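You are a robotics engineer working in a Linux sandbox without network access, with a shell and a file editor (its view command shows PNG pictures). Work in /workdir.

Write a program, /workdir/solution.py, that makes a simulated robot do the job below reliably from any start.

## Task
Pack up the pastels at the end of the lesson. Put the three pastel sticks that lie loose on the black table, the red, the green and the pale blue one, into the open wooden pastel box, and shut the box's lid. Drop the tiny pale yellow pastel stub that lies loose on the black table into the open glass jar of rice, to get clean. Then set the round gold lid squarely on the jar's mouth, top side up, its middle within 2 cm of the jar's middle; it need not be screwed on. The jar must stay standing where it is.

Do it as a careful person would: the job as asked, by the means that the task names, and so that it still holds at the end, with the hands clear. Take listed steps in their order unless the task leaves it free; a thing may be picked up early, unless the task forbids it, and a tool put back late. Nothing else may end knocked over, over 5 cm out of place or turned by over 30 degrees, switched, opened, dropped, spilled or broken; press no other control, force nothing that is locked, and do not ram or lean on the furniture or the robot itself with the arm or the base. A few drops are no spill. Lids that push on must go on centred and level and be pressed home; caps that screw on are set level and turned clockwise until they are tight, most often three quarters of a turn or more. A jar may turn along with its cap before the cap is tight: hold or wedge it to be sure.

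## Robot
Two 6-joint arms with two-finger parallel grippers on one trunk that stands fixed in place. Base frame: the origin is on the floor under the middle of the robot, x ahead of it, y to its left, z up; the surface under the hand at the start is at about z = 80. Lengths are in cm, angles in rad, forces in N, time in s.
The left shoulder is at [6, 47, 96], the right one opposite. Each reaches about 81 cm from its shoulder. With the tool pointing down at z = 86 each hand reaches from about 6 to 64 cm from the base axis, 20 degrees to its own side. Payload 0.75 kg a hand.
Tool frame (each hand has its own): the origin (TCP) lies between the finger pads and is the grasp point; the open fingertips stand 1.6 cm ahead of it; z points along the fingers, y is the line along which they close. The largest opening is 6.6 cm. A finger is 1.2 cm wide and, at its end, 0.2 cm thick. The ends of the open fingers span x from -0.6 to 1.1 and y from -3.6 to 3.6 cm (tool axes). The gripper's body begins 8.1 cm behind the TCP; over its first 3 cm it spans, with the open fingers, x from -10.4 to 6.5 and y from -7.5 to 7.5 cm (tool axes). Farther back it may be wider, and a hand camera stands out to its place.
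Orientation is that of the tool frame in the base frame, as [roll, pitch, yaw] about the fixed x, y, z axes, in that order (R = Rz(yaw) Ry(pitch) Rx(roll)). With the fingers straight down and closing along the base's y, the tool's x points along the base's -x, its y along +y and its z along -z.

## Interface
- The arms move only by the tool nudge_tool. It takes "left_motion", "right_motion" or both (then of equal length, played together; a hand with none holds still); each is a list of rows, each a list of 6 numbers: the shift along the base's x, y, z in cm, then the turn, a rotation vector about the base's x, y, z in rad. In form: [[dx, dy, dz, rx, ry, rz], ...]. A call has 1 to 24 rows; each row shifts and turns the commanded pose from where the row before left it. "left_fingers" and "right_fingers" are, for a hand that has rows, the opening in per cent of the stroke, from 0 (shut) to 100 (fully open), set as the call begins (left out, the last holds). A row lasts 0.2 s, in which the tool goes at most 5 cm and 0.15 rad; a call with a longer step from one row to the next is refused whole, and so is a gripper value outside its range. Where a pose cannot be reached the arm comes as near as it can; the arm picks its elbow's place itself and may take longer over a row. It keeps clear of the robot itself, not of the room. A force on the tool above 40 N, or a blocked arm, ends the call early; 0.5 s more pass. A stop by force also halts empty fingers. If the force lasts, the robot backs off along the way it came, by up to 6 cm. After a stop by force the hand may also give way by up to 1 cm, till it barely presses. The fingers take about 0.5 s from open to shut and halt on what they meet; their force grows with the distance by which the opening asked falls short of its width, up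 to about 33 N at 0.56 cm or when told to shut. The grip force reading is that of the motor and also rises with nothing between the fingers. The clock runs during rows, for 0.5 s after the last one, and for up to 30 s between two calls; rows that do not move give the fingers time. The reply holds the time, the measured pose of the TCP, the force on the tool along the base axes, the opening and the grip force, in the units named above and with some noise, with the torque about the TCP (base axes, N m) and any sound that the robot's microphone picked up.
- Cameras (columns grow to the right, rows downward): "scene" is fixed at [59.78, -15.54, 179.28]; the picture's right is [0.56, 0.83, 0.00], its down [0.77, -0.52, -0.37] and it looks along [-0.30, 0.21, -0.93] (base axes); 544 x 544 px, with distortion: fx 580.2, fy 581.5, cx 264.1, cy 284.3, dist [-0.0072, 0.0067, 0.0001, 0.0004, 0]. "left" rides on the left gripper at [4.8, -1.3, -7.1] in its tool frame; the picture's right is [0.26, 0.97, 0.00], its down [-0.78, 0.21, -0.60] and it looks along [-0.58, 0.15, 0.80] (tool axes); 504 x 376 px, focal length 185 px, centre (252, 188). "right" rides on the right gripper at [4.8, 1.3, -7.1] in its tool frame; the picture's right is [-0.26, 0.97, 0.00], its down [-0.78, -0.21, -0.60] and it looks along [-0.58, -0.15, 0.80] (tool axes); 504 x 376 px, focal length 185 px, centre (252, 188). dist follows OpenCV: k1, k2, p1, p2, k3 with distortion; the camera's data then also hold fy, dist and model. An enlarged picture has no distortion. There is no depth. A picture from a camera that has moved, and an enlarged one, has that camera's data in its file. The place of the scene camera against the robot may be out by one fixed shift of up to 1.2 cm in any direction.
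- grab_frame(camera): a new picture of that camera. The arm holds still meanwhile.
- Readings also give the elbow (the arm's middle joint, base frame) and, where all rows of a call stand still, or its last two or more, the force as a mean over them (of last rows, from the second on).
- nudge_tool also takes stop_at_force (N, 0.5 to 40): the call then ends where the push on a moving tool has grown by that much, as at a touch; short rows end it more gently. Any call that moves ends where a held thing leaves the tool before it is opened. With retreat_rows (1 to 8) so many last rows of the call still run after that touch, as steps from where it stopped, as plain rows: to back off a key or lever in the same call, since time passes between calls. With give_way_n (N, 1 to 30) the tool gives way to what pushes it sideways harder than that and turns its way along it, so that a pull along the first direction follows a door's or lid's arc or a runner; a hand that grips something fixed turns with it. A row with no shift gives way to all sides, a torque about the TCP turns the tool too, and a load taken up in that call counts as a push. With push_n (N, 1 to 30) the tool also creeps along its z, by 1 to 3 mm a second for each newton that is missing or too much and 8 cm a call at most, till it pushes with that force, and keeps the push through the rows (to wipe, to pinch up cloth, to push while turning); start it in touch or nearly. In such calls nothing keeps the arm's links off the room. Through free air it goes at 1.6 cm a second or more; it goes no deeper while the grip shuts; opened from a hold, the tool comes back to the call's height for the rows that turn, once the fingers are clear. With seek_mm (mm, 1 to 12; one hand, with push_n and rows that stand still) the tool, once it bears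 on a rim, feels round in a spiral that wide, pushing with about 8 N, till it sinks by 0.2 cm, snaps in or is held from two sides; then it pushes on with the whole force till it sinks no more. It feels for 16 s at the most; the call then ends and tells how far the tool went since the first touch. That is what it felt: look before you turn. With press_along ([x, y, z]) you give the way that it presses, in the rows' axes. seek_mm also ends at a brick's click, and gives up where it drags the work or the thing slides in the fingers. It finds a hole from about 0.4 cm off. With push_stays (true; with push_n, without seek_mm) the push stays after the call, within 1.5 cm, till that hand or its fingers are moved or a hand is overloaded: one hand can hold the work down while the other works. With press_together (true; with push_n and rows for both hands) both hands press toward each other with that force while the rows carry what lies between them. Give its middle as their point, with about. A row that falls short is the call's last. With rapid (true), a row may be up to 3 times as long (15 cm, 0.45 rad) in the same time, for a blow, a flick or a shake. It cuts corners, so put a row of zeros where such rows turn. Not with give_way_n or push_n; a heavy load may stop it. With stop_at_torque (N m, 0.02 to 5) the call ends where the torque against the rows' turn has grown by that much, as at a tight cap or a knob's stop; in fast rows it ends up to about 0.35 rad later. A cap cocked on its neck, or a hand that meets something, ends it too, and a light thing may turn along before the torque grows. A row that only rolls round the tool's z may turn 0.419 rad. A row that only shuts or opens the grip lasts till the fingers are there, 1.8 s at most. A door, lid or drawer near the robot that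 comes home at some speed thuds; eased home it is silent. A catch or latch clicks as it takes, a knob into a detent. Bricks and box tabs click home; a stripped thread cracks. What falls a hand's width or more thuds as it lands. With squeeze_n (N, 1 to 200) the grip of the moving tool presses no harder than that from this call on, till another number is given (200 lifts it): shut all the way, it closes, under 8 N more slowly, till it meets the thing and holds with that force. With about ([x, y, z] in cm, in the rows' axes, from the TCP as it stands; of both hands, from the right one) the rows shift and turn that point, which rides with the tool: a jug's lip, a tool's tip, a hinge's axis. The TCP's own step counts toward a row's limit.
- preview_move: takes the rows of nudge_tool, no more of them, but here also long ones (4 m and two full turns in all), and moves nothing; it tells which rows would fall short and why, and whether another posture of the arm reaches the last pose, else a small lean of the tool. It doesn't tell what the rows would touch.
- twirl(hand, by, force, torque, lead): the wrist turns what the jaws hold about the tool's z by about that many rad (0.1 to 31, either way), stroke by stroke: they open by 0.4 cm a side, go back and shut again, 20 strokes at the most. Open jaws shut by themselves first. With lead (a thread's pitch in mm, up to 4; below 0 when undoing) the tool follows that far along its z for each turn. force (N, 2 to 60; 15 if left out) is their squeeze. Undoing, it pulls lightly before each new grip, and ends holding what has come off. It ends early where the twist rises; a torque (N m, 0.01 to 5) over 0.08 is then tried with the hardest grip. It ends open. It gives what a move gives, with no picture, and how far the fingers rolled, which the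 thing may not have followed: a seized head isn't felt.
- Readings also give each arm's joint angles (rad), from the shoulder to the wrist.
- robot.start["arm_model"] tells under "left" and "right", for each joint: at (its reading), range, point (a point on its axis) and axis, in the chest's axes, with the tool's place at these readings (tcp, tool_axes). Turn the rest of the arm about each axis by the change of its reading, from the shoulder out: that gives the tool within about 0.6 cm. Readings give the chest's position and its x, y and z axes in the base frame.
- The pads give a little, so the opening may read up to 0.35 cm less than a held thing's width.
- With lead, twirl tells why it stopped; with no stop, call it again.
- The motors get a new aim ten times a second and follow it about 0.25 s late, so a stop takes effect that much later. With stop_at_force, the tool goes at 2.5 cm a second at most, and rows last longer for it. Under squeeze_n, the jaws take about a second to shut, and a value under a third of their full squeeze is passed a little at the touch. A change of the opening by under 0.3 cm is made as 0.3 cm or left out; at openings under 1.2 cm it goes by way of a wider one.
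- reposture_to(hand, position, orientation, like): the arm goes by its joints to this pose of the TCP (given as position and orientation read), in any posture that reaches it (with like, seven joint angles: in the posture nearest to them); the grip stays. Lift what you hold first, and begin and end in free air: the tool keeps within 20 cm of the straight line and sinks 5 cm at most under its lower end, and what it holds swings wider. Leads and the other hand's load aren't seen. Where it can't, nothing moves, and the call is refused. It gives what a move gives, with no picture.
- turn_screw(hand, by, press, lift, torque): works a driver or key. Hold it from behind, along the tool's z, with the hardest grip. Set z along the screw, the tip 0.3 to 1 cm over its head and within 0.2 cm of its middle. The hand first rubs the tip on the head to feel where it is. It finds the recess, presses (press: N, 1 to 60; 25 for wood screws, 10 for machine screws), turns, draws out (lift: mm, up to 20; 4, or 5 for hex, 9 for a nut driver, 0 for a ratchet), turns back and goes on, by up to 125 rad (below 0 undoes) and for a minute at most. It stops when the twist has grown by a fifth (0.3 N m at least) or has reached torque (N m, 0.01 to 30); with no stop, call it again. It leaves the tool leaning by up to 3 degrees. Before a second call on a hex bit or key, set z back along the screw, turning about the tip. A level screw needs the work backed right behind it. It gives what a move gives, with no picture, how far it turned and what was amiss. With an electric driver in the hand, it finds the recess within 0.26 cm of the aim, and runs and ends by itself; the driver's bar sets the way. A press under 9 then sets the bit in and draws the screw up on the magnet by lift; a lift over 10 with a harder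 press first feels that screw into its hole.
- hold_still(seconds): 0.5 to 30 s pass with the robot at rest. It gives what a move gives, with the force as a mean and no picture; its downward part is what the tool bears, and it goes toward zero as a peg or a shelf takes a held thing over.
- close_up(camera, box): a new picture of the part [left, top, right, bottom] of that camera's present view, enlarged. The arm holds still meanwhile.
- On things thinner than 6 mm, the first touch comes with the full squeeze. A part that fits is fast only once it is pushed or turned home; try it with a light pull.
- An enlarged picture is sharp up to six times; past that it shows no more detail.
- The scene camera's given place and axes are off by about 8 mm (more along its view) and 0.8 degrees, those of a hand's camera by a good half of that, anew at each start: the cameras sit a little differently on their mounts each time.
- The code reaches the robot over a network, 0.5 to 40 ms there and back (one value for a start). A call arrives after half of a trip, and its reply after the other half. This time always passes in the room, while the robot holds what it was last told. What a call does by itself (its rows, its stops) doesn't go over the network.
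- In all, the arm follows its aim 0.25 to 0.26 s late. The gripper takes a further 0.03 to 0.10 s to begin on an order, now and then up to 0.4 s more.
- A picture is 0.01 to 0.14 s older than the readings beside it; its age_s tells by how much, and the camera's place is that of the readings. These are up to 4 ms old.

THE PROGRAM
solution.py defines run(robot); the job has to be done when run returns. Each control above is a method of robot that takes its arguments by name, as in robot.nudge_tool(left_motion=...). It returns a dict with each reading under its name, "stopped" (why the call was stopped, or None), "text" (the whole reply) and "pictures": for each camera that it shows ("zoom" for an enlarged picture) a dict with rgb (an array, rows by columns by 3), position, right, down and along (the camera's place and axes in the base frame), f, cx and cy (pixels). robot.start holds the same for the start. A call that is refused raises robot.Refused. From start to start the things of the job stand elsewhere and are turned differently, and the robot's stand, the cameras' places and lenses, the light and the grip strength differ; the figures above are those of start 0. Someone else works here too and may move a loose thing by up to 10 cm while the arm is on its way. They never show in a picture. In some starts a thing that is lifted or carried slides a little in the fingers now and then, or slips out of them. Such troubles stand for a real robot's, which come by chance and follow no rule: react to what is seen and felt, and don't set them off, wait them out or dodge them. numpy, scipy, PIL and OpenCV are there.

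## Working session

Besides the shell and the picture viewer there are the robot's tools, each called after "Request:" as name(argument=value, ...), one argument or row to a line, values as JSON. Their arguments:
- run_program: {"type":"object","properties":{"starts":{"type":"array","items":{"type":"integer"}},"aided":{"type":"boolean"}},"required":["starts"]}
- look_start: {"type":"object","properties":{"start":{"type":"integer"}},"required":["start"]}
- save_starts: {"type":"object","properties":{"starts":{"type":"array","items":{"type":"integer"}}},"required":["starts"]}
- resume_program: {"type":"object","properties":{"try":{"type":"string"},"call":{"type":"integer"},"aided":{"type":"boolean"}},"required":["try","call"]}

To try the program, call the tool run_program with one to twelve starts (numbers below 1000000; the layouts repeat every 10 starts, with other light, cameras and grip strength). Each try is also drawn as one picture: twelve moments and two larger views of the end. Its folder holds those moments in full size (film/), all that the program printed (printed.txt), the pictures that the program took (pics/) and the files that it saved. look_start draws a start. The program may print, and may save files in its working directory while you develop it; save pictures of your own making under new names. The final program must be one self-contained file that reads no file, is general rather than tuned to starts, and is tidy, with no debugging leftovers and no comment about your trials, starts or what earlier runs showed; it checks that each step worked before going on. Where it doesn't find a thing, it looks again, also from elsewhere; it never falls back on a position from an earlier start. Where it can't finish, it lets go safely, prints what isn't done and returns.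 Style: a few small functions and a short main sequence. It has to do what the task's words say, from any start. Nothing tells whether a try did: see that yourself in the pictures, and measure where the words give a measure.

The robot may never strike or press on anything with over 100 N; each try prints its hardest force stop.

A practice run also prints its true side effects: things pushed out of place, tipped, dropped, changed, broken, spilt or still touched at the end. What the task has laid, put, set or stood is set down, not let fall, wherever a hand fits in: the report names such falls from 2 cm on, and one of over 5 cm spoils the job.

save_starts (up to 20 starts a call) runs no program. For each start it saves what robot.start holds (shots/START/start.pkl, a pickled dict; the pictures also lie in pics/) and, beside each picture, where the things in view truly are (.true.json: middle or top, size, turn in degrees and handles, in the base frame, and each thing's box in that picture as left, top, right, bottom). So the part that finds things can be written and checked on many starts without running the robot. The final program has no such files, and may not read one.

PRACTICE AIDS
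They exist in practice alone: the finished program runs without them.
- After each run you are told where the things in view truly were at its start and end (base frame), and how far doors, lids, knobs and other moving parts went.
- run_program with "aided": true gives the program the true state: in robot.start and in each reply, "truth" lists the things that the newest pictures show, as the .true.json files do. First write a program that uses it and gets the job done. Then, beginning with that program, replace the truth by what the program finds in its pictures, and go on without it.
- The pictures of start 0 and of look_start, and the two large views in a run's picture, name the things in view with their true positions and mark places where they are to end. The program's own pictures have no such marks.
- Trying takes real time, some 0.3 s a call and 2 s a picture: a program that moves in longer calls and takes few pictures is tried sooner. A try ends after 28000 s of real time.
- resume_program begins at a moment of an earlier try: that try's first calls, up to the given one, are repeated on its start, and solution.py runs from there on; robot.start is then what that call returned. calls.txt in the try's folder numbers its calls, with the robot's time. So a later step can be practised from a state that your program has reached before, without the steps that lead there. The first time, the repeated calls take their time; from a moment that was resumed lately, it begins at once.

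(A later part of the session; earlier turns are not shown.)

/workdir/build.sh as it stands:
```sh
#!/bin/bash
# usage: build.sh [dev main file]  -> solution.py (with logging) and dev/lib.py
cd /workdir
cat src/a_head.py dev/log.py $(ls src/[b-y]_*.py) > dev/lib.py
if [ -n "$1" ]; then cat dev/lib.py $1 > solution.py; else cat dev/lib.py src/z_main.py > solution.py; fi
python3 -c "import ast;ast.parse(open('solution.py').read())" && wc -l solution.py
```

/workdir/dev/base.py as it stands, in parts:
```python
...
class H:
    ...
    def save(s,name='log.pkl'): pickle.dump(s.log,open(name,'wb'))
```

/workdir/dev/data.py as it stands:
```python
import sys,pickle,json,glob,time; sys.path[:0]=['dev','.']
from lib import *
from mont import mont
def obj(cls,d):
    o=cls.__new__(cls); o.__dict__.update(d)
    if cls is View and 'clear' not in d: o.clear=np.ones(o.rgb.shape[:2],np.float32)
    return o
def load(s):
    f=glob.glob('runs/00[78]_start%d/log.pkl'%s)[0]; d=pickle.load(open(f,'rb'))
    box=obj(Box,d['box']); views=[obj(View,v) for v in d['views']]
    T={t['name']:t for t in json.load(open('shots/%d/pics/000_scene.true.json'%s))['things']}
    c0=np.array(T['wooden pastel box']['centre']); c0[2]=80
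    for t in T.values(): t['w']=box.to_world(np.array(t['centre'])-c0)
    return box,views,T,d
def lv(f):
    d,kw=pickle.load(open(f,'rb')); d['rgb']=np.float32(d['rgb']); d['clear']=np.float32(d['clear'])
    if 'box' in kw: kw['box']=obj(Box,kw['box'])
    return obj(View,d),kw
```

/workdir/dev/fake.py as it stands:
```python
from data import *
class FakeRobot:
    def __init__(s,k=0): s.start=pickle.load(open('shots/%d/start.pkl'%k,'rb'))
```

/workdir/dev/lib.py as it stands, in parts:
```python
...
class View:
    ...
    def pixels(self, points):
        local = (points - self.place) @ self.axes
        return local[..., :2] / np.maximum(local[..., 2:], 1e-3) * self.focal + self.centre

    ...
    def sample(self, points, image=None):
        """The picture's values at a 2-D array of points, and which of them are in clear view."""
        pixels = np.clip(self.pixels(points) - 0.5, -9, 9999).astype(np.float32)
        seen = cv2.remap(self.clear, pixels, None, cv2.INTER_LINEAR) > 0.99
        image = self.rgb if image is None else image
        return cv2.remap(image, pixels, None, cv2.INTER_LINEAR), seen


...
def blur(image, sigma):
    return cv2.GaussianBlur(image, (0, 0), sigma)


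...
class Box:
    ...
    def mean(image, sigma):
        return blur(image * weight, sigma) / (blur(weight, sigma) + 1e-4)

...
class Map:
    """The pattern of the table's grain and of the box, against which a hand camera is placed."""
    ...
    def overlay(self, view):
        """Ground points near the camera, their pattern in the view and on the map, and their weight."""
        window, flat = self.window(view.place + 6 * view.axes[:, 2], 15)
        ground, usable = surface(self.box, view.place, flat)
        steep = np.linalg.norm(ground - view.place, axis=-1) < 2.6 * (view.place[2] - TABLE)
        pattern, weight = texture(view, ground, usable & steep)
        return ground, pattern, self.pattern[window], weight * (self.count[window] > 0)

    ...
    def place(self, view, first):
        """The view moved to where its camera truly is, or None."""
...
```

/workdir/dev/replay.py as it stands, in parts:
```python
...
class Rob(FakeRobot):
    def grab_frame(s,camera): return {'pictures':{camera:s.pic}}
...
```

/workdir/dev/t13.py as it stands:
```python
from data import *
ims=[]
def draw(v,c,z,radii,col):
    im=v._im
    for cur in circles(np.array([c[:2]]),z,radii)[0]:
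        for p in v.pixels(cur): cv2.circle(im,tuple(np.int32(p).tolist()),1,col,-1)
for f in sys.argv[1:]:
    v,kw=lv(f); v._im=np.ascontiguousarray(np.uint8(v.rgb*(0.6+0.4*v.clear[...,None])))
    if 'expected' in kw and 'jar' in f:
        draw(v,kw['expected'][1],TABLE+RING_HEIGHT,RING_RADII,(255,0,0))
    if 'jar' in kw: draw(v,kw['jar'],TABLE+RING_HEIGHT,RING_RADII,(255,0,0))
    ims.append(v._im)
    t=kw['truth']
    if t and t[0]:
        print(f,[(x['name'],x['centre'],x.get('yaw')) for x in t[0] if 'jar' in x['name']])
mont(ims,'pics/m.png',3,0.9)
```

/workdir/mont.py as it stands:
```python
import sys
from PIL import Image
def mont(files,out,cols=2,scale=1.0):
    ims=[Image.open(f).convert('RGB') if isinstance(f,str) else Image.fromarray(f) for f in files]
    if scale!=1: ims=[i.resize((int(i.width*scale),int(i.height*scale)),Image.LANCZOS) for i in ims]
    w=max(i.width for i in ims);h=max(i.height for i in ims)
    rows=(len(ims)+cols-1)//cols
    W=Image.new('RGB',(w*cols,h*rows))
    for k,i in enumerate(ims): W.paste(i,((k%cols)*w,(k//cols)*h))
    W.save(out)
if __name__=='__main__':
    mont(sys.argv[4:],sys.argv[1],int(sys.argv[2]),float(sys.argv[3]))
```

```bash
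cd /workdir; for s in 102 215 331 447 553 668 774 886 999 1010; do echo "== $s"; grep "plan lid\|INHAND\|SEAT\|CAPPED\|TROUBLE\|TEXT\|view_jar" runs/015_start$s/log.txt | cut -c1-130 | head -16; done
```

```text
== 102
  view_jar right 270 -15
plan lid right 15 45.0 6.6 60 cost 1.01
INHAND [-0.01 -0.01  0.04] [ 0.73 -0.43  0.  ] 0.66
SEAT 0.01
  view_jar right 180 -15
CAPPED [-0.19  0.04  0.2 ] [-3.08 -2.91  0.  ] 0.8
== 215
  view_jar right 0 0
plan lid right 25 75.0 6.6 30 cost 3.26
INHAND [0.13 0.07 0.04] [ 0.27 -0.48 -0.  ] 0.73
SEAT 0.89
INHAND [0.21 0.12 0.06] [-0.91  1.57 -0.  ] 0.74
SEAT 0.02
  view_jar right 30 0
CAPPED [ 0.08  0.05 -0.17] [-7.74 -3.92  0.  ] 0.83
plan lid right 0 30.0 6.6 30 cost 0.0
INHAND [0.22 0.13 0.4 ] [-1.2   2.08 -0.02] 0.71
SEAT 0.07
  view_jar right 30 0
CAPPED [-0.13 -0.02 -0.08] [-3.22 -5.59  0.  ] 0.86
plan lid right 0 30.0 6.6 30 cost 0.0
INHAND [0.27 0.16 0.19] [-0.42  0.72 -0.  ] 0.76
SEAT 0.09
== 331
  view_jar right 0 0
plan lid right 0 45.0 6.6 30 cost 0.01
INHAND [0.14 0.08 0.23] [ 0.9  -1.57 -0.  ] 0.65
SEAT 0.86
INHAND [0.1  0.06 0.43] [ 2.38 -4.14  0.01] 0.67
SEAT 0.87
INHAND [0.07 0.04 0.62] [ 4.01 -7.    0.01] 0.66
SEAT 0.16
  view_jar right 30 0
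CAPPED [-0.04 -0.27 -0.08] [ -5.06 -10.86   0.  ] 0.83
plan lid right 0 45.0 6.6 30 cost 0.01
INHAND [0.11 0.06 0.3 ] [-0.11  0.19 -0.  ] 0.67
SEAT 0.15
  view_jar right 30 0
CAPPED [ 0.05 -0.21 -0.12] [-1.66 -2.16  0.  ] 0.83
== 447
  view_jar right 270 -15
plan lid right 15 45.0 6.6 30 cost 1.06
INHAND [0.04 0.02 0.01] [ 1.96 -3.41  0.02] 0.7
SEAT 0.52
INHAND [0.03 0.02 0.01] [ 4.22 -7.32  0.01] 0.71
SEAT 0.48
INHAND [0.03 0.02 0.01] [ 4.31 -7.51  0.01] 0.69
SEAT -0.18
  view_jar right 270 -15
CAPPED [ 0.18 -0.06  0.04] [15.89 -6.83  0.  ] 0.81
plan lid right 15 30.0 6.6 30 cost 1.0
INHAND [ 0.28  0.16 -0.09] [ 0.57 -0.99 -0.  ] 0.69
SEAT -0.09
  view_jar right 270 -15
CAPPED [ 0.14 -0.06  0.36] [-0.23 19.51  0.  ] 0.58
plan lid right 15 30.0 6.6 30 cost 1.0
== 553
  view_jar right 60 10
plan lid right 0 30.0 6.6 60 cost 0.0
INHAND [0.04 0.07 0.1 ] [-0.44  0.25  0.  ] 0.67
SEAT 0.06
  view_jar right 60 10
CAPPED [-0.04  0.01 -0.07] [-3.21  2.89  0.  ] 0.74
== 668
  view_jar right 60 10
plan lid right 15 15.0 6.6 60 cost 1.11
INHAND [ 0.06  0.1  -0.02] [ 0.92 -0.52 -0.01] 0.7
SEAT 0.64
INHAND [0.08 0.14 0.05] [ 1.79 -1.03  0.01] 0.61
SEAT 0.22
  view_jar right 60 10
CAPPED [-0.27 -0.03 -1.13] [-7.44 -8.35  0.  ] 0.71
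TROUBLE no hand can get at the lid
  view_jar right 300 -15
CAPPED [ 0.35 -0.3  -0.91] [-0.1  -4.03  0.  ] 0.82
TROUBLE no hand can get at the lid
  view_jar right 300 -15
CAPPED [ 0.35 -0.27 -0.91] [ 0.93 -3.72  0.  ] 0.81
TROUBLE no hand can get at the lid
  view_jar right 300 -15
== 774
  view_jar right 30 0
plan lid right 15 135.0 6.6 30 cost 1.52
INHAND [0.04 0.03 0.14] [-0.09  0.15 -0.  ] 0.7
SEAT -0.02
  view_jar right 30 0
CAPPED [-0.63 -0.15 -0.31] [  2.87 -17.14   0.  ] 0.75
plan lid right 0 30.0 6.6 30 cost 0.0
INHAND [0.02 0.01 0.8 ] [ 10.21 -17.76  -0.07] 0.62
SEAT 0.11
  view_jar right 30 0
CAPPED [ 0.12 -0.02 -0.5 ] [-5.28  3.09  0.  ] 0.82
plan lid right 0 30.0 6.6 30 cost 0.0
INHAND [0.01 0.01 0.32] [ 0.42 -0.73 -0.  ] 0.72
SEAT -0.06
  view_jar right 30 0
CAPPED [-0.37 -0.29 -0.65] [ -1.04 -17.85   0.  ] 0.82
== 886
  view_jar right 270 -15
plan lid right 15 30.0 6.6 30 cost 1.01
INHAND [0.12 0.07 0.09] [-0.17  0.29 -0.  ] 0.73
SEAT -0.14
  view_jar right 270 -15
CAPPED [-0.17 -0.27  0.12] [17.45 -5.88  0.  ] 0.81
plan lid right 15 45.0 6.6 30 cost 1.01
INHAND [0.35 0.2  0.12] [-0.71  1.25 -0.  ] 0.71
SEAT 0.66
INHAND [0.32 0.19 0.17] [ 1.33 -2.31  0.  ] 0.72
SEAT 0.57
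INHAND [0.32 0.19 0.2 ] [ 2.83 -4.86  0.03] 0.73
SEAT -0.08
  view_jar right 270 -15
CAPPED [-0.05 -0.33  0.14] [16.42 -8.67  0.  ] 0.85
plan lid right 15 45.0 6.6 30 cost 1.01
== 999
  view_jar right 60 0
plan lid right 0 75.0 6.6 60 cost 0.05
INHAND [-0.01 -0.01  0.17] [-0.32  0.19 -0.  ] 0.67
SEAT 0.32
  view_jar right 60 0
CAPPED [-0.19  0.04  0.12] [-2.68  0.85  0.  ] 0.79
== 1010
  view_jar right 120 -15
plan lid right 0 30.0 6.6 30 cost 0.0
INHAND [0.12 0.07 0.24] [-0.36  0.63 -0.  ] 0.71
SEAT 1.04
INHAND [0.13 0.08 0.08] [-1.71  2.92  0.02] 0.7
SEAT 0.07
  view_jar right 30 10
CAPPED [ 0.19 -0.25 -0.4 ] [-0.32  2.59  0.  ] 0.83
plan lid right 0 30.0 6.6 30 cost 0.0
INHAND [0.05 0.03 0.32] [-0.32  0.55  0.  ] 0.71
SEAT 0.09
  view_jar right 30 0
CAPPED [-0.21 -0.02 -0.37] [ -3.41 -15.07   0.  ] 0.85
plan lid right 0 30.0 6.6 30 cost 0.0
INHAND [0.25 0.15 0.39] [-0.1   0.18 -0.  ] 0.67
SEAT -0.06
```

```bash
cd /workdir && grep -n "plan lid" -A75 runs/015_start668/log.txt | sed -n 22,62p | cut -c1-170; ls runs/015_start668/v* | sed -n 68,84p | xargs -n1 basename | tr '\n' ' '; python3 dev/t13.py runs/015_start668/v*_held.pkl runs/015_start668/v*_capped.pkl; python3 - <<'EOF'
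import sys,glob; sys.path[:0]=['/workdir/dev','/workdir']
from data import *
fs=sorted(glob.glob('runs/015_start668/v*_held.pkl'))[3:]+sorted(glob.glob('runs/015_start668/v*_capped.pkl'))[:2]
fs+=sorted(glob.glob('runs/015_start447/v*_capped.pkl'))[:2]
mont([np.uint8(lv(f)[0].rgb) for f in fs],'pics/m.png',3,0.8)
EOF
```

```text
219-   move [ 41.4  -22.1   84.03] err [ 0.08  0.18 -0.18] [-0.18 -0.18  0.12] [-0.3, 0.1, -10.8]
220-  travel right t 235.6 [43.43 -7.1  96.33] height 95.0 fold 0 gap 2.61 rows 15
221-   arrived [0.27 0.06 0.34]
222-   move [43.43 -7.1  96.33] err [0.04 0.2  0.02] [0.1  0.07 0.59] [14.6, 14.9, 0.2]
223-  look right [43.64 -6.94 95.98] shift [ 1.99 -1.36 -0.79] turn [-1.54  0.56  3.03] new [ 0.17 -0.03 -0.38] [-0.13  0.2   0.15] area 98
224-  seen jar [-0.06 -0.01  0.  ] 0.44
225-   move [43.38 -7.11 95.33] err [-0.08 -0.11 -0.12] [-0.55  0.18  0.31] [16.2, 17.8, 2.5]
226-  look right [43.17 -7.25 95.62] shift [ 1.87 -1.38 -0.38] turn [-1.38  0.94  3.12] new [ 0.01 -0.05  0.08] [0.06 0.55 0.25] area 116
227-  seen jar [0.18 0.02 0.  ] 0.48
228-INHAND [ 0.06  0.1  -0.02] [ 0.92 -0.52 -0.01] 0.7
229-   move [42.36 -9.16 94.35] err [-0.1   0.06  0.19] [ 0.01 -0.14 -0.14] [15.0, 17.4, 1.5]
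230-   move [42.36 -9.16 94.35] err [-0.07 -0.04  0.18] [ 0.07 -0.04 -0.12] [0.5, 0.4, 5.0]
231-   move [42.36 -9.16 93.65] err [ 0.01 -0.07  0.09] [ 0.17 -0.1  -0.12] [1.7, 2.6, 5.6]
232-   move [42.36 -9.16 93.65] err [ 0.13  0.06 -0.13] [-0.08  0.05  0.11] [-9.8, -10.5, -1.0]
233-   move [42.36 -9.16 93.65] err [ 0.01 -0.02 -0.39] [-0.23  0.13  0.11] [14.2, 16.3, 1.0]
234-   move [42.36 -9.16 93.65] err [0.16 0.13 0.2 ] [ 0.12 -0.19  0.08] [-0.4, -1.4, -8.5]
235-   move [42.36 -9.16 93.65] err [0.1  0.06 0.21] [ 0.22 -0.25  0.03] [12.1, 13.1, -0.6]
236-   move [42.36 -9.16 93.65] err [-0.16 -0.04 -0.16] [-0.05  0.21 -0.31] [4.5, 3.9, 6.1]
237-   move [42.36 -9.16 92.98] err [-0.1  -0.03  0.11] [ 0.25  0.04 -0.19] [2.2, 2.9, 7.4]
238-   move [42.36 -9.16 92.59] err [ 0.03 -0.03  0.43] [ 0.29 -0.35  0.24] [-2.7, -0.7, 9.2]
239-   move [42.36 -9.16 92.52] err [0.27 0.03 0.46] [ 0.39 -0.99  0.23] [2.0, 1.5, 15.4]
240-   lower left 0.64 pressed 0.89
241-SEAT 0.64
242-   move [42.36 -9.16 95.85] err [-0.19 -0.12 -1.18] [-0.58  0.78 -0.03] [0.2, 0.9, -9.2]
243-  travel right t 251.6 [43.55 -7.1  96.33] height 84.5 fold 0 gap 2.0 rows 4
244-   arrived [0.12 0.02 0.17]
245-   move [43.55 -7.1  96.33] err [0.02 0.15 0.12] [-0.03 -0.14 -0.2 ] [1.8, -0.3, -6.3]
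246-  look right [43.54 -6.98 96.51] shift [ 1.83 -1.37 -0.39] turn [-1.41  0.89  3.21] new [-0.03 -0.04  0.07] [0.03 0.46 0.29] area 113
247-  seen jar [-0.17 -0.03  0.  ] 0.47
248-   move [43.39 -7.13 95.33] err [-0.02  0.19  0.02] [-0.09  0.18  0.1 ] [14.8, 16.8, 3.5]
249-  look right [43.57 -6.95 94.9 ] shift [ 2.03 -1.38 -0.83] turn [-1.57  0.66  3.09] new [ 0.19 -0.04 -0.39] [-0.12  0.18  0.15] area 94
250-  seen jar [-0.1  -0.38  0.  ] 0.53
251-INHAND [0.08 0.14 0.05] [ 1.79 -1.03  0.01] 0.61
252-   move [42.07 -9.62 94.29] err [-0.18  0.1  -0.36] [ 0.02 -0.08  0.1 ] [14.4, 16.2, 0.8]
253-   move [42.07 -9.62 94.29] err [-0.04 -0.05  0.06] [ 0.4  -0.23  0.11] [5.7, 7.7, -6.2]
254-   move [42.07 -9.62 93.59] err [-0.09 -0.19  0.18] [-0.1   0.06  0.11] [0.3, 0.2, 5.9]
255-   move [42.07 -9.62 93.59] err [-0.01 -0.    0.04] [-0.18 -0.09  0.19] [-11.8, -13.6, -3.1]
256-   move [42.07 -9.62 93.13] err [-0.12 -0.03  0.02] [-0.14  0.21 -0.04] [2.2, 2.9, 5.7]
257-   move [42.07 -9.62 92.65] err [ 0.03  0.03 -0.06] [-0.04  0.15 -0.04] [0.9, 1.4, 6.5]
258-   move [42.07 -9.62 92.29] err [0.25 0.07 0.29] [ 0.34 -0.34 -0.03] [9.2, 10.0, 13.7]
259-   move [42.07 -9.62 92.29] err [0.1  0.06 0.2 ] [ 0.51 -0.49  0.07] [8.7, 8.3, 15.3]
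v068_lid.pkl v069_whole.pkl v070_gripped.pkl v071_look.pkl v072_jar.pkl v073_look.pkl v074_jar.pkl v075_held.pkl v076_look.pkl v077_jar.pkl v078_look.pkl v079_jar.pkl v080_held.pkl v081_look.pkl v082_capped.pkl v083_tile.pkl v084_tile.pkl 
```

View /workdir/pics/m.png

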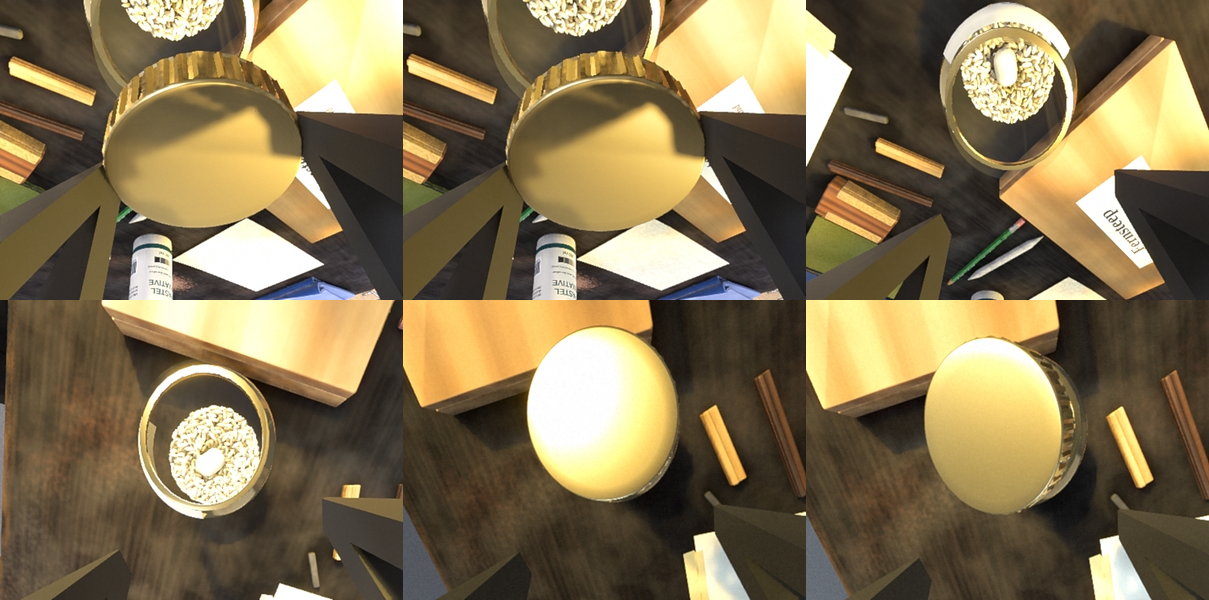

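```bash
cd /workdir && sed -n 259,270p runs/015_start668/log.txt | cut -c1-170; python3 - <<'EOF'
import pickle,numpy as np
N=pickle.load(open('runs/015_start668/notes.pkl','rb'))
for i,(side,rows,opt,r) in enumerate(N):
    if 257<r['time']<276: print(i,r['time'],len(rows),rows.sum(0)[:3].round(2),opt,r['right_position'],r['right_wrist_force'],r['right_grip_width'],r['right_finger_force'],[l for l in r['text'].splitlines() if ':' not in l or 'ound' in l])
EOF
ls runs/015_start668/film; tail -50 runs/015_start668/calls.txt | head -5
```

```text
   move [42.07 -9.62 92.29] err [0.1  0.06 0.2 ] [ 0.51 -0.49  0.07] [8.7, 8.3, 15.3]
   move [42.07 -9.62 92.29] err [0.04 0.01 0.22] [ 0.42 -0.3   0.1 ] [-9.2, -10.6, 1.1]
   lower left 0.22 pressed 0.72
SEAT 0.22
   grip right 6.96 -> 6.61 0.2
   move [42.03 -9.67 97.08] err [-0.15 -0.06 -0.48] [-0.43  0.52  0.27] [1.5, 0.3, -8.1]
  travel right t 265.3 [43.42 -7.29 96.54] height 84.5 fold 0 gap 3.65 rows 6
   arrived [ 0.13 -0.16  0.2 ]
   move [43.42 -7.29 96.54] err [-0.09 -0.17 -0.16] [-0.43  0.19  0.03] [3.1, 2.8, 6.9]
  look right [43.34 -7.46 96.58] shift [ 1.88 -1.34 -0.25] turn [-1.24  1.28  3.41] new [0.02 0.   0.2 ] [0.03 0.53 0.36] area 155
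  view_jar right 60 10
CAPPED [-0.27 -0.03 -1.13] [-7.44 -8.35  0.  ] 0.71
157 257.4 1 [0.24 0.03 0.61] {} [39.96, -8.35, 96.79] [5.7, 7.7, -6.2] 5.98 18.9 []
158 258.3 1 [-0.15 -0.2  -2.91] {} [39.92, -8.47, 96.21] [0.3, 0.2, 5.9] 5.98 18.9 []
159 259.0 1 [0.27 0.52 0.33] {} [40.0, -8.28, 96.07] [-11.8, -13.6, -3.1] 5.98 18.9 []
160 259.8 1 [-0.17 -0.39 -1.09] {} [39.9, -8.31, 95.59] [2.2, 2.9, 5.7] 5.98 19.0 []
161 260.5 1 [ 0.11  0.02 -0.5 ] {} [40.04, -8.25, 95.03] [0.9, 1.4, 6.5] 5.98 19.2 []
162 261.3 1 [-0.01 -0.05 -0.31] {} [40.25, -8.22, 95.02] [9.2, 10.0, 13.7] 5.98 19.5 []
163 262.0 1 [-0.27 -0.03 -0.29] {} [40.09, -8.24, 94.93] [8.7, 8.3, 15.3] 5.98 18.3 []
164 262.8 1 [0.16 0.22 0.27] {} [40.04, -8.29, 94.95] [-9.2, -10.6, 1.1] 5.96 18.7 []
165 263.9 2 [0 0 0] {'right_fingers': 100, 'squeeze_n': 12} [39.97, -8.33, 94.52] [-4.3, -5.2, 0.3] 6.61 0.2 []
166 265.3 4 [-0.17 -0.19  6.95] {} [39.84, -8.38, 99.04] [1.5, 0.3, -8.1] 6.61 0.1 []
167 267.4 6 [ 1.65  2.6  -1.95] {} [41.53, -6.05, 99.18] [-15.7, -17.1, -6.2] 6.61 0.1 []
168 268.2 1 [-0.18 -0.13 -1.21] {} [41.49, -6.09, 98.43] [3.1, 2.8, 6.9] 6.61 0.1 []
169 272.8 6 [0.  0.  4.5] {} [41.41, -6.08, 102.47] [-15.1, -19.0, -8.6] 6.61 0.0 []
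00_0s.png
01_25s.png
02_44s.png
03_67s.png
04_92s.png
05_110s.png
06_144s.png
07_173s.png
08_215s.png
09_267s.png
10_302s.png
11_348s.png
254 278.6 s grab_frame
255 280.2 s close_up
256 281.2 s close_up
257 281.2 s close_up
258 281.3 s close_up
```

View /workdir/runs/015_start668/film.png

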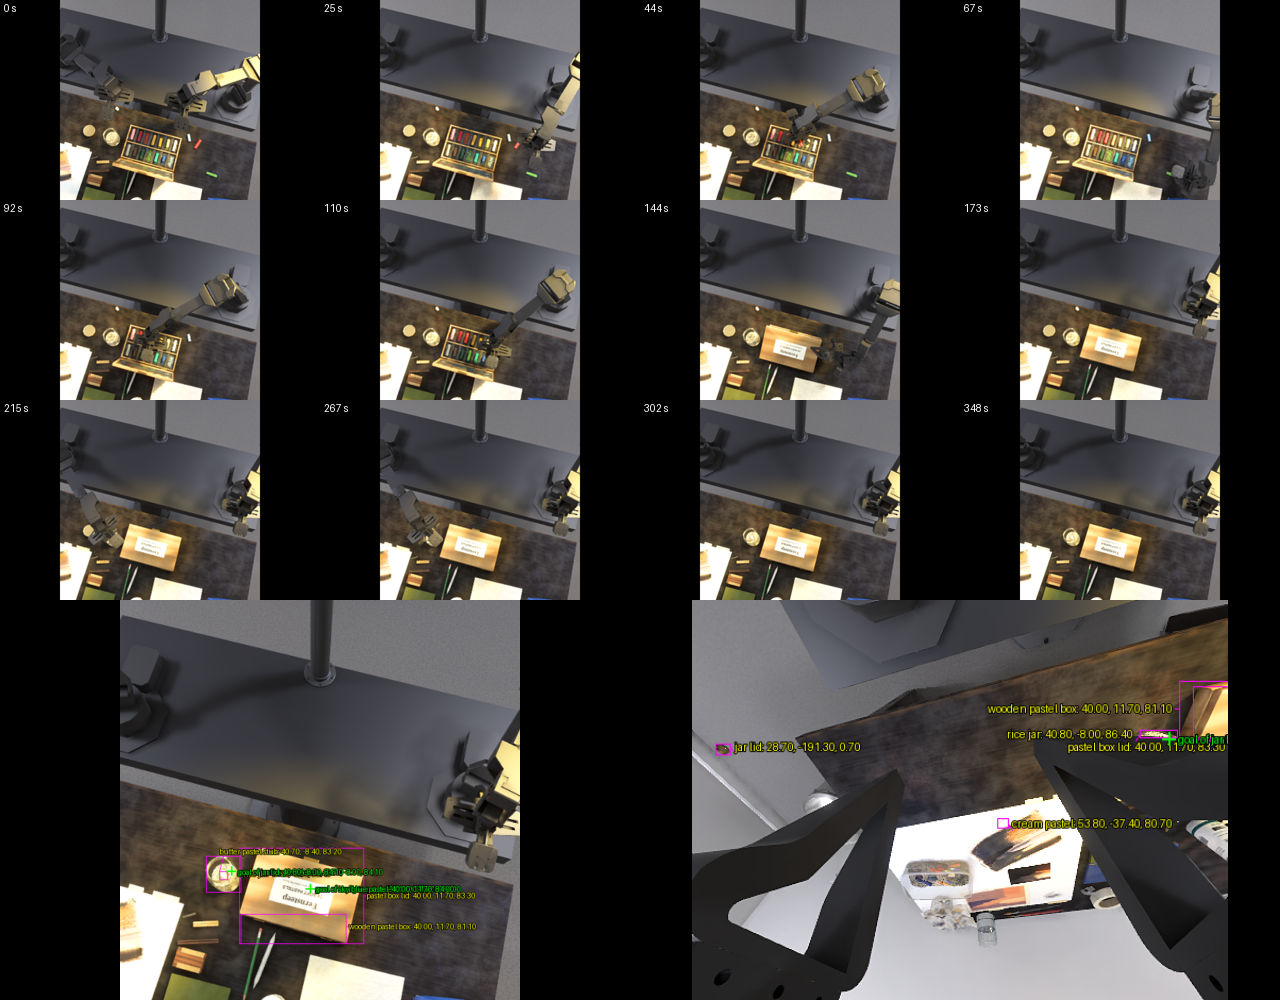

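```bash
cd /workdir && grep -n " 25[5-9]\.\| 26[0-9]\." runs/015_start668/calls.txt | cut -c1-100; cp solution.py /tmp/sol_015.py; cat > solution.py <<'EOF'
import numpy as np
from PIL import Image
def run(robot):
    n=[0]
    def show(tag):
        r=robot.grab_frame(camera='right'); n[0]+=1
        Image.fromarray(np.uint8(r['pictures']['right']['rgb'])).save('p%d.png'%n[0])
        print(tag,r['time'],r['right_position'],r['right_grip_width'],[(t['name'],t['centre'],t.get('size'),t.get('yaw')) for t in r['truth'] if 'jar' in t['name']])
    show('before')
    robot.nudge_tool(right_motion=[[0]*6]*2,right_fingers=100,squeeze_n=12); show('open')
    for k in range(4):
        r=robot.nudge_tool(right_motion=[[-0.04,-0.05,[2.5,1.5,1.5,1.5][k],0,0,0]]); show('up')
    print(r['text'][:1500])
EOF
```

```text
234:234 255.2 s close_up
235:235 255.3 s close_up
236:236 256.6 s nudge_tool
237:237 257.4 s nudge_tool
238:238 258.3 s nudge_tool
239:239 259.0 s nudge_tool
240:240 259.8 s nudge_tool
241:241 260.5 s nudge_tool
242:242 261.3 s nudge_tool
243:243 262.0 s nudge_tool
244:244 262.8 s nudge_tool
245:245 263.9 s nudge_tool
246:246 265.3 s nudge_tool
247:247 267.4 s nudge_tool
248:248 268.2 s nudge_tool
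249:249 268.3 s grab_frame
250:250 268.6 s close_up
```

Request:
resume_program(
  try="runs/015_start668",
  call=244,
  aided=true,
)

```text
start 668: the program crashed; ended at 263 s after 1 calls; force stops 0; side effects: rice jar/cap is still touched; picture: runs/016_start668/film.png
truly, at the start (base frame, cm): scarlet pastel middle [32.0, 34.0, 80.6], turned -20.0 degrees; wooden pastel box middle [40.0, 12.0, 81.1], turned -90.0 degrees; leaf green pastel middle [44.8, 43.8, 80.6], turned -95.0 degrees; sky blue pastel middle [30.0, 29.0, 80.7], turned 25.0 degrees; pastel box lid middle [51.9, 12.0, 90.5], turned to 104.0 degrees (shut 0.0, open 104.0); butter pastel stub middle [25.0, -10.9, 80.7], turned 53.0 degrees; rice jar middle [40.8, -8.0, 86.4], turned -42.0 degrees; jar lid middle [40.0, -21.0, 80.7], turned -90.0 degrees; rose pastel middle [35.8, 1.1, 81.4], turned 1.0 degrees; crimson pastel middle [36.0, 4.8, 81.4], turned 0.0 degrees; ash grey pastel middle [44.1, 1.1, 81.4], turned 2.0 degrees; umber pastel middle [44.1, 4.6, 81.5], turned 3.0 degrees; ochre pastel middle [36.0, 12.1, 81.5], turned -1.0 degrees; lemon pastel middle [35.7, 19.4, 81.5], turned 3.0 degrees; white pastel middle [36.0, 22.9, 81.5], turned -1.0 degrees; gold pastel middle [36.3, 15.5, 81.4], turned 2.0 degrees
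truly, at the end (base frame, cm): scarlet pastel middle [35.9, 8.0, 81.4], turned 180.0 degrees; wooden pastel box middle [40.0, 11.7, 81.1], turned -90.0 degrees; leaf green pastel middle [44.1, 11.8, 81.4], turned 1.0 degrees; sky blue pastel middle [44.2, 22.7, 81.5], turned 0.0 degrees; pastel box lid middle [40.0, 11.7, 83.3], turned to -0.0 degrees (shut 0.0, open 104.0); butter pastel stub middle [40.7, -8.4, 83.2], turned 52.0 degrees; rice jar middle [40.8, -8.0, 86.4], turned -42.0 degrees; jar lid middle [40.3, -8.5, 93.5], turned -44.0 degrees; ash grey pastel middle [44.2, 0.9, 81.4], turned 2.0 degrees; rose pastel middle [35.9, 0.8, 81.4], turned 1.0 degrees; umber pastel middle [44.1, 4.4, 81.5], turned 3.0 degrees; oak moulding sample middle [53.0, -9.5, 80.5], turned 108.0 degrees; crimson pastel middle [36.1, 4.5, 81.4], turned 0.0 degrees; graphite stick middle [52.1, -14.1, 80.3], turned 122.0 degrees; pine green pastel middle [44.3, 8.1, 81.4], turned -2.0 degrees; walnut moulding sample middle [57.6, -9.9, 80.5], turned 108.0 degrees
truly, parts that move: pastel box lid turns from 0 (shut) to 104 (open) degrees: 104 at the start, -0 to 104 on the way, -0 at the end; fixative pump slides from 0 (shut) to 6 (open) mm: -0 at the start, -0 to -0 on the way, -0 at the end
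Traceback (most recent call last):
  File "solution.py", line 9, in run
    show('before')
    ~~~~^^^^^^^^^^
  File "solution.py", line 8, in show
    print(tag,r['time'],r['right_position'],r['right_grip_width'],[(t['name'],t['centre'],t.get('size'),t.get('yaw')) for t in r['truth'] if 'jar' in t['name']])
              ~^^^^^^^^
KeyError: 'time'
```

```bash
cd /workdir; ./build.sh; cat dev/replay.py | head -60; cat > dev/t17.py <<'EOF'
from data import *
run=sys.argv[1]
tiles=[lv(f) for f in sorted(glob.glob(run+'/v*_tile.pkl'))[:8]]
box=tiles[0][1]['box']; chart=Map(box,[t[0] for t in tiles])
ims=[]
for n in sys.argv[2:]:
    v,kw=lv(run+'/v%s_look.pkl'%n); chart.box=kw['box']
    p=chart.place(v,False)
    ground,pattern,known,weight=chart.overlay(p)
    pattern,known=blur(pattern*weight,1),blur(known*weight,1)
    ag=2*blur(pattern*known,12)/(blur(pattern**2+known**2,12)+1e-4)
    rgb=p.sample(ground)[0]; rgb=255*(rgb/255)**0.6*(0.4+0.6*weight[...,None])
    out=rgb.copy(); out[...,1]+=120*(ag>0.6)*weight
    ims+=[np.uint8(np.clip(out,0,255))]
    print(n,p.place,p.place-v.place,p.dbg)
mont(ims,'pics/m.png',3,1.2)
EOF
python3 dev/t17.py runs/015_start668 071 073 076 078 081 062
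```

```text
1261 solution.py
from fake import *
import re,os
from PIL import Image
def picture(f):
    j=json.load(open(f[:-4]+'.json')); j['rgb']=np.array(Image.open(f).convert('RGB')); return j
def prep(run,s):
    N=pickle.load(open(run+'/notes.pkl','rb')); txt=open(run+'/printed.txt').read()
    tiles=[lv(f) for f in sorted(glob.glob(run+'/v*_tile.pkl'))[:8]]; box=tiles[0][1]['box']
    chart=Map(box,[t[0] for t in tiles]); out=[]; shut=False
    for f in sorted(glob.glob(run+'/pics/*_left.png')+glob.glob(run+'/pics/*_right.png')):
        if os.path.basename(f).startswith('000'): continue
        side=f[:-4].split('_')[-1]; arm=Arm(FakeRobot(s),side); p=picture(f); best=None
        for sd,rows,opt,rep in N:
            if sd!=side: continue
            arm.reply=rep; po=arm.pose(); d=np.linalg.norm(po.tip+po.axes@arm.mount.place-p['position'])
            if best is None or d<best[0]: best=(d,rep)
        rep=best[1]; q=rep[side+'_joint angles']
        op=0 if shut else 104
        if side=='left' and q[4]>1.1 and rep['left_grip_width']>6:
            if rep['left_position'][2]<93: shut=True; op=15
        off=np.array(re.search(r'calibrate %s \[(.*?)\]'%side,txt)[1].split(),float)
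        out.append(dict(f=f,side=side,rep=rep,d=best[0],op=op,off=off))
    T={t['name']:t for t in json.load(open('shots/%d/pics/000_scene.true.json'%s))['things']}
    c0=np.array(T['wooden pastel box']['centre']); c0[2]=80
    jar=box.to_world(np.array(T['rice jar']['centre'])-c0)
    return dict(s=s,box=box.__dict__,chart={k:v for k,v in chart.__dict__.items() if k!='box'},looks=out,jar=jar)
class Rob(FakeRobot):
    def grab_frame(s,camera): return {'pictures':{camera:s.pic}}
def set_state(arm,o):
    arm.reply=o['rep']; arm.robot.pic=picture(o['f']); w=arm.opening(); arm.load=[]
    if arm.reading('finger_force')>5 and w>1:
        name='lid' if w>5 else 'stub' if arm.side=='right' else 'red stick'
        half=np.array(HANDLING[name].half); p=arm.pose(); yaw=np.degrees(np.arctan2(p.axes[1,1],p.axes[0,1]))-90
        arm.load=[(solid(*np.c_[-half,half],step=1.0)@turn('z',yaw).T+[0,0,half[2]-HANDLING[name].depth-0.5*abs(p.axes[2,0])])@p.axes]
if __name__=='__main__':
    R=[prep('runs/013_start%d'%s,s) for s in range(1,7)]
    pickle.dump(R,open('dev/replay.pkl','wb')); print([(len(r['looks']),max(o['d'] for o in r['looks'])) for r in R])
071 [ 39.83 -11.96 103.41] [ 0.21 -0.02 -0.36] 97.6192
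073 [ 39.36 -12.2  103.1 ] [ 0.11 -0.08  0.11] 116.48
076 [ 39.67 -11.97 103.95] [ 0.05 -0.06  0.1 ] 112.6336
078 [ 39.64 -11.9  102.33] [ 0.23 -0.03 -0.36] 94.0288
081 [ 39.9  -11.83 104.58] [ 0.12 -0.03  0.23] 155.3408
062 [ 40.08 -11.26 104.81] [ 0.1  -0.11  0.19] 146.1952
```

View /workdir/pics/m.png

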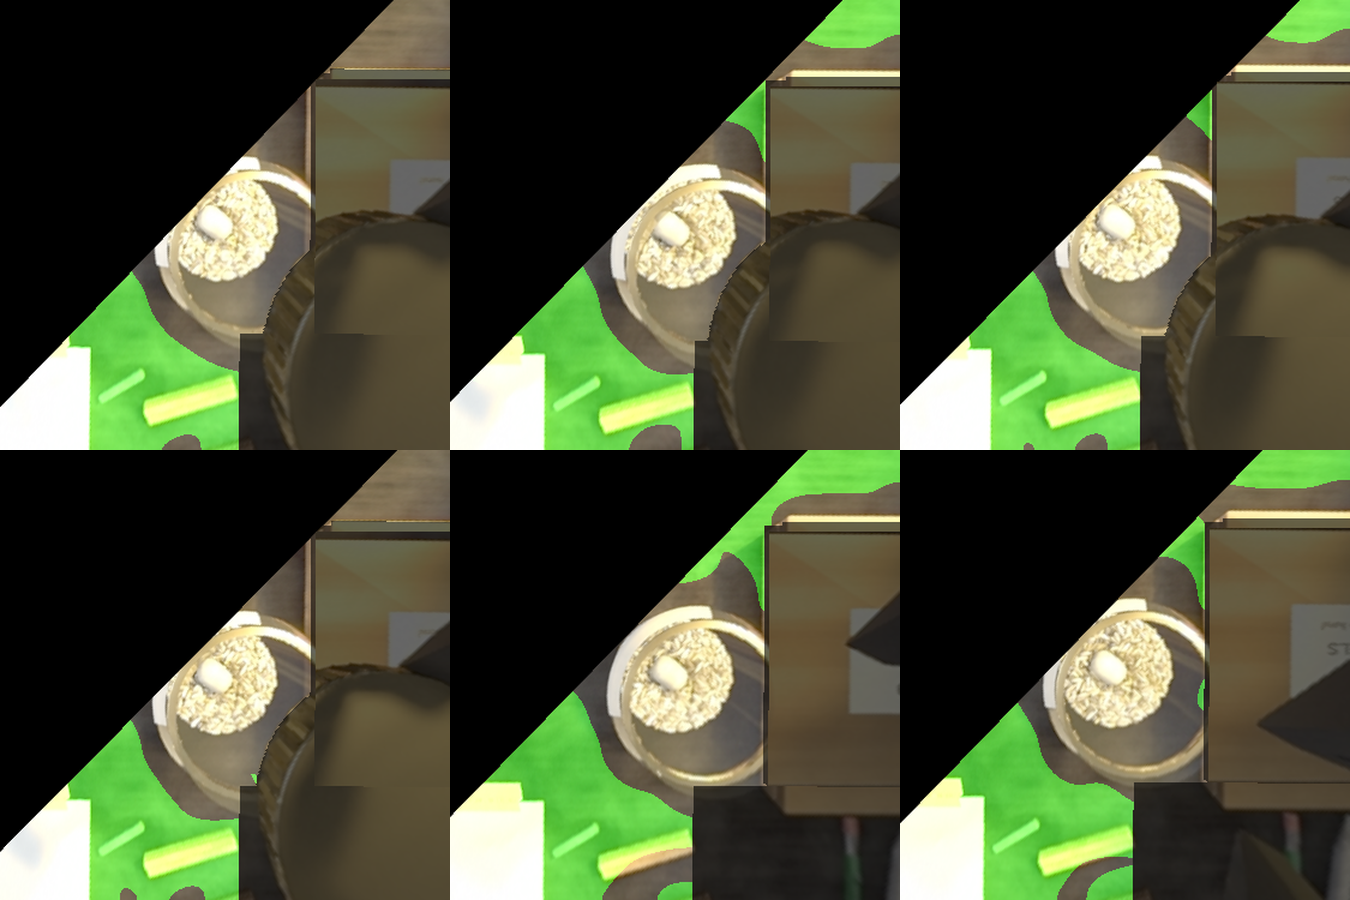

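```bash
cd /workdir && python3 - <<'EOF'
import pickle,numpy as np
from scipy.spatial.transform import Rotation as R
np.set_printoptions(precision=2,suppress=True,linewidth=170)
for s in (20,22,23,24,25,26,27,28,29):
    N=pickle.load(open('runs/014_start%d/notes.pkl'%s,'rb')); print('==',s); base=None; out=[]
    for i,(side,rows,opt,r) in enumerate(N):
        T={t['name']:t for t in r.get('truth') or []}
        if side=='right' and 5.5<r['right_grip_width']<6.3 and 'jar lid' in T and T['jar lid']['centre'][2]>93.3 and 'rice jar' in T:
            A=R.from_euler('xyz',r['right_orientation']).as_matrix(); tip=np.array(r['right_position'])+A@[.35,0,1.3]
            lid=np.array(T['jar lid']['centre']); jar=np.array(T['rice jar']['centre'])
            if np.linalg.norm((lid-jar)[:2])<4:
                out.append((lid-tip,lid-jar-[0,0,7.15],np.array(r['right_wrist_force'])))
    m=np.mean([o[0] for o in out],0)
    for o in out[:8]: print('  true-read',o[0]-m,' lid-jar',o[1],o[2])
EOF
```

```text
== 20
  true-read [-0.02  0.02 -0.03]  lid-jar [2.4  1.7  3.35] [-19.9 -15.6  -8.2]
  true-read [ 0.02 -0.07  0.03]  lid-jar [2.3  1.4  3.15] [23.1 15.9  4.3]
  true-read [-0.01 -0.   -0.03]  lid-jar [2.3  1.3  2.35] [4.1 4.5 7.5]
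  true-read [ 0.02  0.04 -0.02]  lid-jar [0.   0.   0.95] [19.9 14.   2.9]
  true-read [-0.02  0.06 -0.01]  lid-jar [-0.1   0.    0.95] [ 8.3  4.7 -3.3]
  true-read [-0.01  0.02 -0.  ]  lid-jar [0.1  0.1  1.25] [-2.9 -2.7 -8.9]
  true-read [ 0.    0.02 -0.03]  lid-jar [0.1  0.1  1.25] [4.  2.7 6.5]
  true-read [ 0.02 -0.02  0.05]  lid-jar [0.   0.   1.15] [2.9 2.4 6.6]
== 22
  true-read [ 0.   -0.05  0.01]  lid-jar [1.   1.4  3.25] [-16.  -17.1  -6.8]
  true-read [-0.05 -0.04  0.01]  lid-jar [1.1  1.3  3.25] [13.7 13.7  2.5]
  true-read [ 0.02 -0.04  0.04]  lid-jar [0.9  1.4  1.75] [18.  18.3  3.2]
  true-read [-0.01 -0.05 -0.  ]  lid-jar [0.8  1.5  6.35] [-3.8 -5.1 -8.3]
  true-read [-0.04 -0.02  0.01]  lid-jar [0.4  1.   2.75] [-6.3 -8.2 -0.1]
  true-read [-0.05 -0.02  0.01]  lid-jar [0.8  1.3  3.05] [-14.6 -14.6  -3.9]
  true-read [-0.03 -0.04  0.08]  lid-jar [0.7  1.3  1.85] [2.9 4.8 6.7]
  true-read [ 0.02 -0.01  0.07]  lid-jar [0.6  1.2  5.35] [-12.3 -13.2  -7.5]
== 23
  true-read [ 0.02  0.11 -0.04]  lid-jar [1.6  2.3  2.95] [-14.7 -21.1  -9.4]
  true-read [-0.05 -0.01 -0.05]  lid-jar [1.1  2.4  3.05] [-15.1 -20.6  -7.9]
  true-read [ 0.02  0.02 -0.08]  lid-jar [0.9  2.   1.85] [16.3 23.2  4.7]
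  true-read [ 0.   -0.04 -0.08]  lid-jar [-0.5  -0.2   1.15] [12.6 19.3  2.6]
  true-read [ 0.02 -0.02  0.01]  lid-jar [-0.4  -0.4   1.05] [13.3 20.8  3.1]
  true-read [ 0.04  0.02 -0.01]  lid-jar [-0.3  -0.4   0.55] [1.  2.1 6.1]
  true-read [ 0.02  0.03 -0.05]  lid-jar [-0.3  -0.4   0.45] [2.4 5.7 7.2]
  true-read [-0.04 -0.02 -0.04]  lid-jar [-0.3  -0.4   0.45] [-4.6 -6.8  0.3]
== 24
  true-read [ 0.02  0.03 -0.01]  lid-jar [1.1  0.9  3.05] [3.3 0.6 4.8]
  true-read [-0.05 -0.01 -0.05]  lid-jar [1.4  0.8  2.95] [0.5 0.8 5.7]
  true-read [ 0.07 -0.05 -0.  ]  lid-jar [1.6  0.8  2.25] [2.1 2.6 5.7]
  true-read [ 0.01 -0.02  0.03]  lid-jar [ 0.   -0.3   1.25] [14.   7.7  1.8]
  true-read [-0.04  0.03  0.01]  lid-jar [ 0.   -0.1   1.45] [-1.4 -1.6 -7.9]
  true-read [-0.   -0.01 -0.02]  lid-jar [0.   0.   1.45] [-4.7 -5.8 -1.1]
  true-read [ 0.01  0.02 -0.  ]  lid-jar [-0.3  -0.1   0.95] [2.7 1.8 6.2]
  true-read [-0.02  0.04  0.03]  lid-jar [-0.1   0.    1.25] [-1.6  0.3 -9. ]
== 25
  true-read [ 0.04 -0.02 -0.03]  lid-jar [0.8  1.3  3.45] [2.9 0.3 6.7]
  true-read [-0.03  0.01  0.04]  lid-jar [1.1  1.   3.45] [-10.9 -10.4  -3.8]
  true-read [0.04 0.03 0.  ]  lid-jar [1.1  0.6  2.35] [0.9 1.5 6.2]
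  true-read [-0.06  0.02  0.01]  lid-jar [0.1  0.   1.05] [13.2 10.6 -0.3]
  true-read [-0.04  0.02 -0.01]  lid-jar [0.1  0.1  1.25] [12.9 11.6  0.3]
  true-read [-0.01 -0.01  0.04]  lid-jar [0.   0.1  0.95] [1.  1.1 5.9]
  true-read [ 0.07 -0.01 -0.07]  lid-jar [0.2  0.   0.65] [-11.2  -9.4  -3.2]
  true-read [ 0.04 -0.03 -0.08]  lid-jar [ 0.1  -0.2   0.05] [0.8 0.6 5.9]
== 26
  true-read [-0.01 -0.02 -0.04]  lid-jar [1.9  1.4  3.75] [-16.9 -14.8  -6.2]
  true-read [-0.06 -0.02  0.05]  lid-jar [1.8  1.1  3.55] [20.8 17.1  3. ]
  true-read [-0.   -0.01  0.01]  lid-jar [1.6  0.9  2.65] [20.5 16.7  2.9]
  true-read [-0.05  0.03 -0.04]  lid-jar [ 0.   -0.1   1.45] [16.7 15.4  1.2]
  true-read [ 0.02 -0.01 -0.01]  lid-jar [0.1  0.   1.85] [-14.9 -11.2  -4.3]
  true-read [-0.   -0.01  0.04]  lid-jar [0.1  0.   1.75] [-7.4 -5.6  2.6]
  true-read [-0.02 -0.03 -0.04]  lid-jar [ 0.2  -0.1   1.25] [-15.1 -13.8  -3.6]
  true-read [ 0.05 -0.   -0.01]  lid-jar [ 0.1  -0.1   1.05] [16.9 13.   0.2]
== 27
  true-read [ 0.06 -0.02  0.19]  lid-jar [1.8  1.1  3.35] [-14.6 -11.3  -4.2]
  true-read [0.05 0.05 0.19]  lid-jar [1.7  1.2  3.15] [22.1 14.5  4. ]
  true-read [0.04 0.06 0.11]  lid-jar [1.6  1.   2.25] [23.  15.5  3.3]
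  true-read [-0.01 -0.    0.13]  lid-jar [-0.2  -0.2   1.15] [19.3 13.9  1.2]
  true-read [0.04 0.05 0.04]  lid-jar [-0.1  -0.1   1.35] [-2.5 -2.2 -7.7]
  true-read [-0.    0.01 -0.1 ]  lid-jar [-0.2   0.    1.25] [-1.5 -2.1  3.5]
  true-read [-0.03 -0.04 -0.03]  lid-jar [-0.3  -0.2   0.95] [-13.3 -10.8  -2.6]
  true-read [-0.04 -0.05 -0.13]  lid-jar [-0.6  -0.3   0.15] [4.2 2.9 6.5]
== 28
  true-read [0.05 0.02 0.01]  lid-jar [1.   1.7  3.25] [-12.9 -15.3  -5.3]
  true-read [-0.02  0.    0.02]  lid-jar [0.9  1.6  3.45] [-13.3 -13.7  -4.2]
  true-read [-0.01 -0.03 -0.01]  lid-jar [1.   1.6  2.35] [2.8 1.2 6.3]
  true-read [-0.03 -0.02  0.01]  lid-jar [-0.1   0.    0.85] [14.1 17.   1.9]
  true-read [-0.04 -0.02 -0.04]  lid-jar [-0.1   0.    0.95] [12.3 14.4 -0.2]
  true-read [0.04 0.02 0.  ]  lid-jar [0.   0.1  0.65] [1.7 3.4 6.2]
  true-read [ 0.02 -0.01 -0.04]  lid-jar [-0.1  -0.1  -0.05] [1.7 2.3 6.5]
  true-read [0.01 0.03 0.02]  lid-jar [ 0.    0.   -0.05] [-10.3 -11.8   3.1]
== 29
  true-read [-0.03 -0.04  0.04]  lid-jar [1.2  2.5  3.35] [-13.3 -18.7  -6.2]
  true-read [ 0.02 -0.04  0.02]  lid-jar [1.3  2.5  3.25] [13.9 20.5  4.2]
  true-read [0.06 0.03 0.04]  lid-jar [1.3  2.   2.45] [14.5 20.   4.8]
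  true-read [ 0.04 -0.   -0.04]  lid-jar [ 0.   -0.4   1.05] [12.4 16.7  2.4]
  true-read [-0.02  0.03 -0.02]  lid-jar [-0.1  -0.4   1.15] [ 2.2  0.9 -6. ]
  true-read [-0.04  0.01 -0.05]  lid-jar [-0.2  -0.2   1.45] [-10.5 -14.2  -5.5]
  true-read [-0.03 -0.02 -0.04]  lid-jar [-0.2  -0.3   1.25] [1.2 1.3 6. ]
  true-read [-0.02 -0.01 -0.02]  lid-jar [-0.3  -0.4   0.65] [2.4 3.8 7.1]
```

```bash
cd /workdir && python3 - <<'EOF'
import sys,glob; sys.path[:0]=['/workdir/dev','/workdir']
from data import *
ims=[]
for s in (102,215,447,553,668,886):
    v,kw=lv(sorted(glob.glob('runs/015_start%d/v*_rice.pkl'%s))[0])
    c=v.pixels(kw['jar']); x,y=np.int32(c); im=np.pad(np.uint8(255*(v.rgb/255)**0.8),((200,200),(200,200),(0,0)))[y+200-125:y+200+125,x+200-125:x+200+125]
    ims.append(cv2.resize(im,None,fx=2,fy=2,interpolation=cv2.INTER_CUBIC)); print(s,v.place-kw['jar'],v.focal)
mont(ims,'pics/m.png',3,1)
EOF
```

```text
102 [ 1.15 -1.68 14.83] [357.8 357.8]
215 [-0.85  1.3  13.67] [311.3 311.3]
447 [ 1.27 -1.74 14.47] [348.8 348.8]
553 [-2.46 -1.99 12.92] [300.1 300.1]
668 [-2.23 -2.2  13.46] [309.9 309.9]
886 [ 1.45 -1.43 14.73] [357.8 357.8]
```

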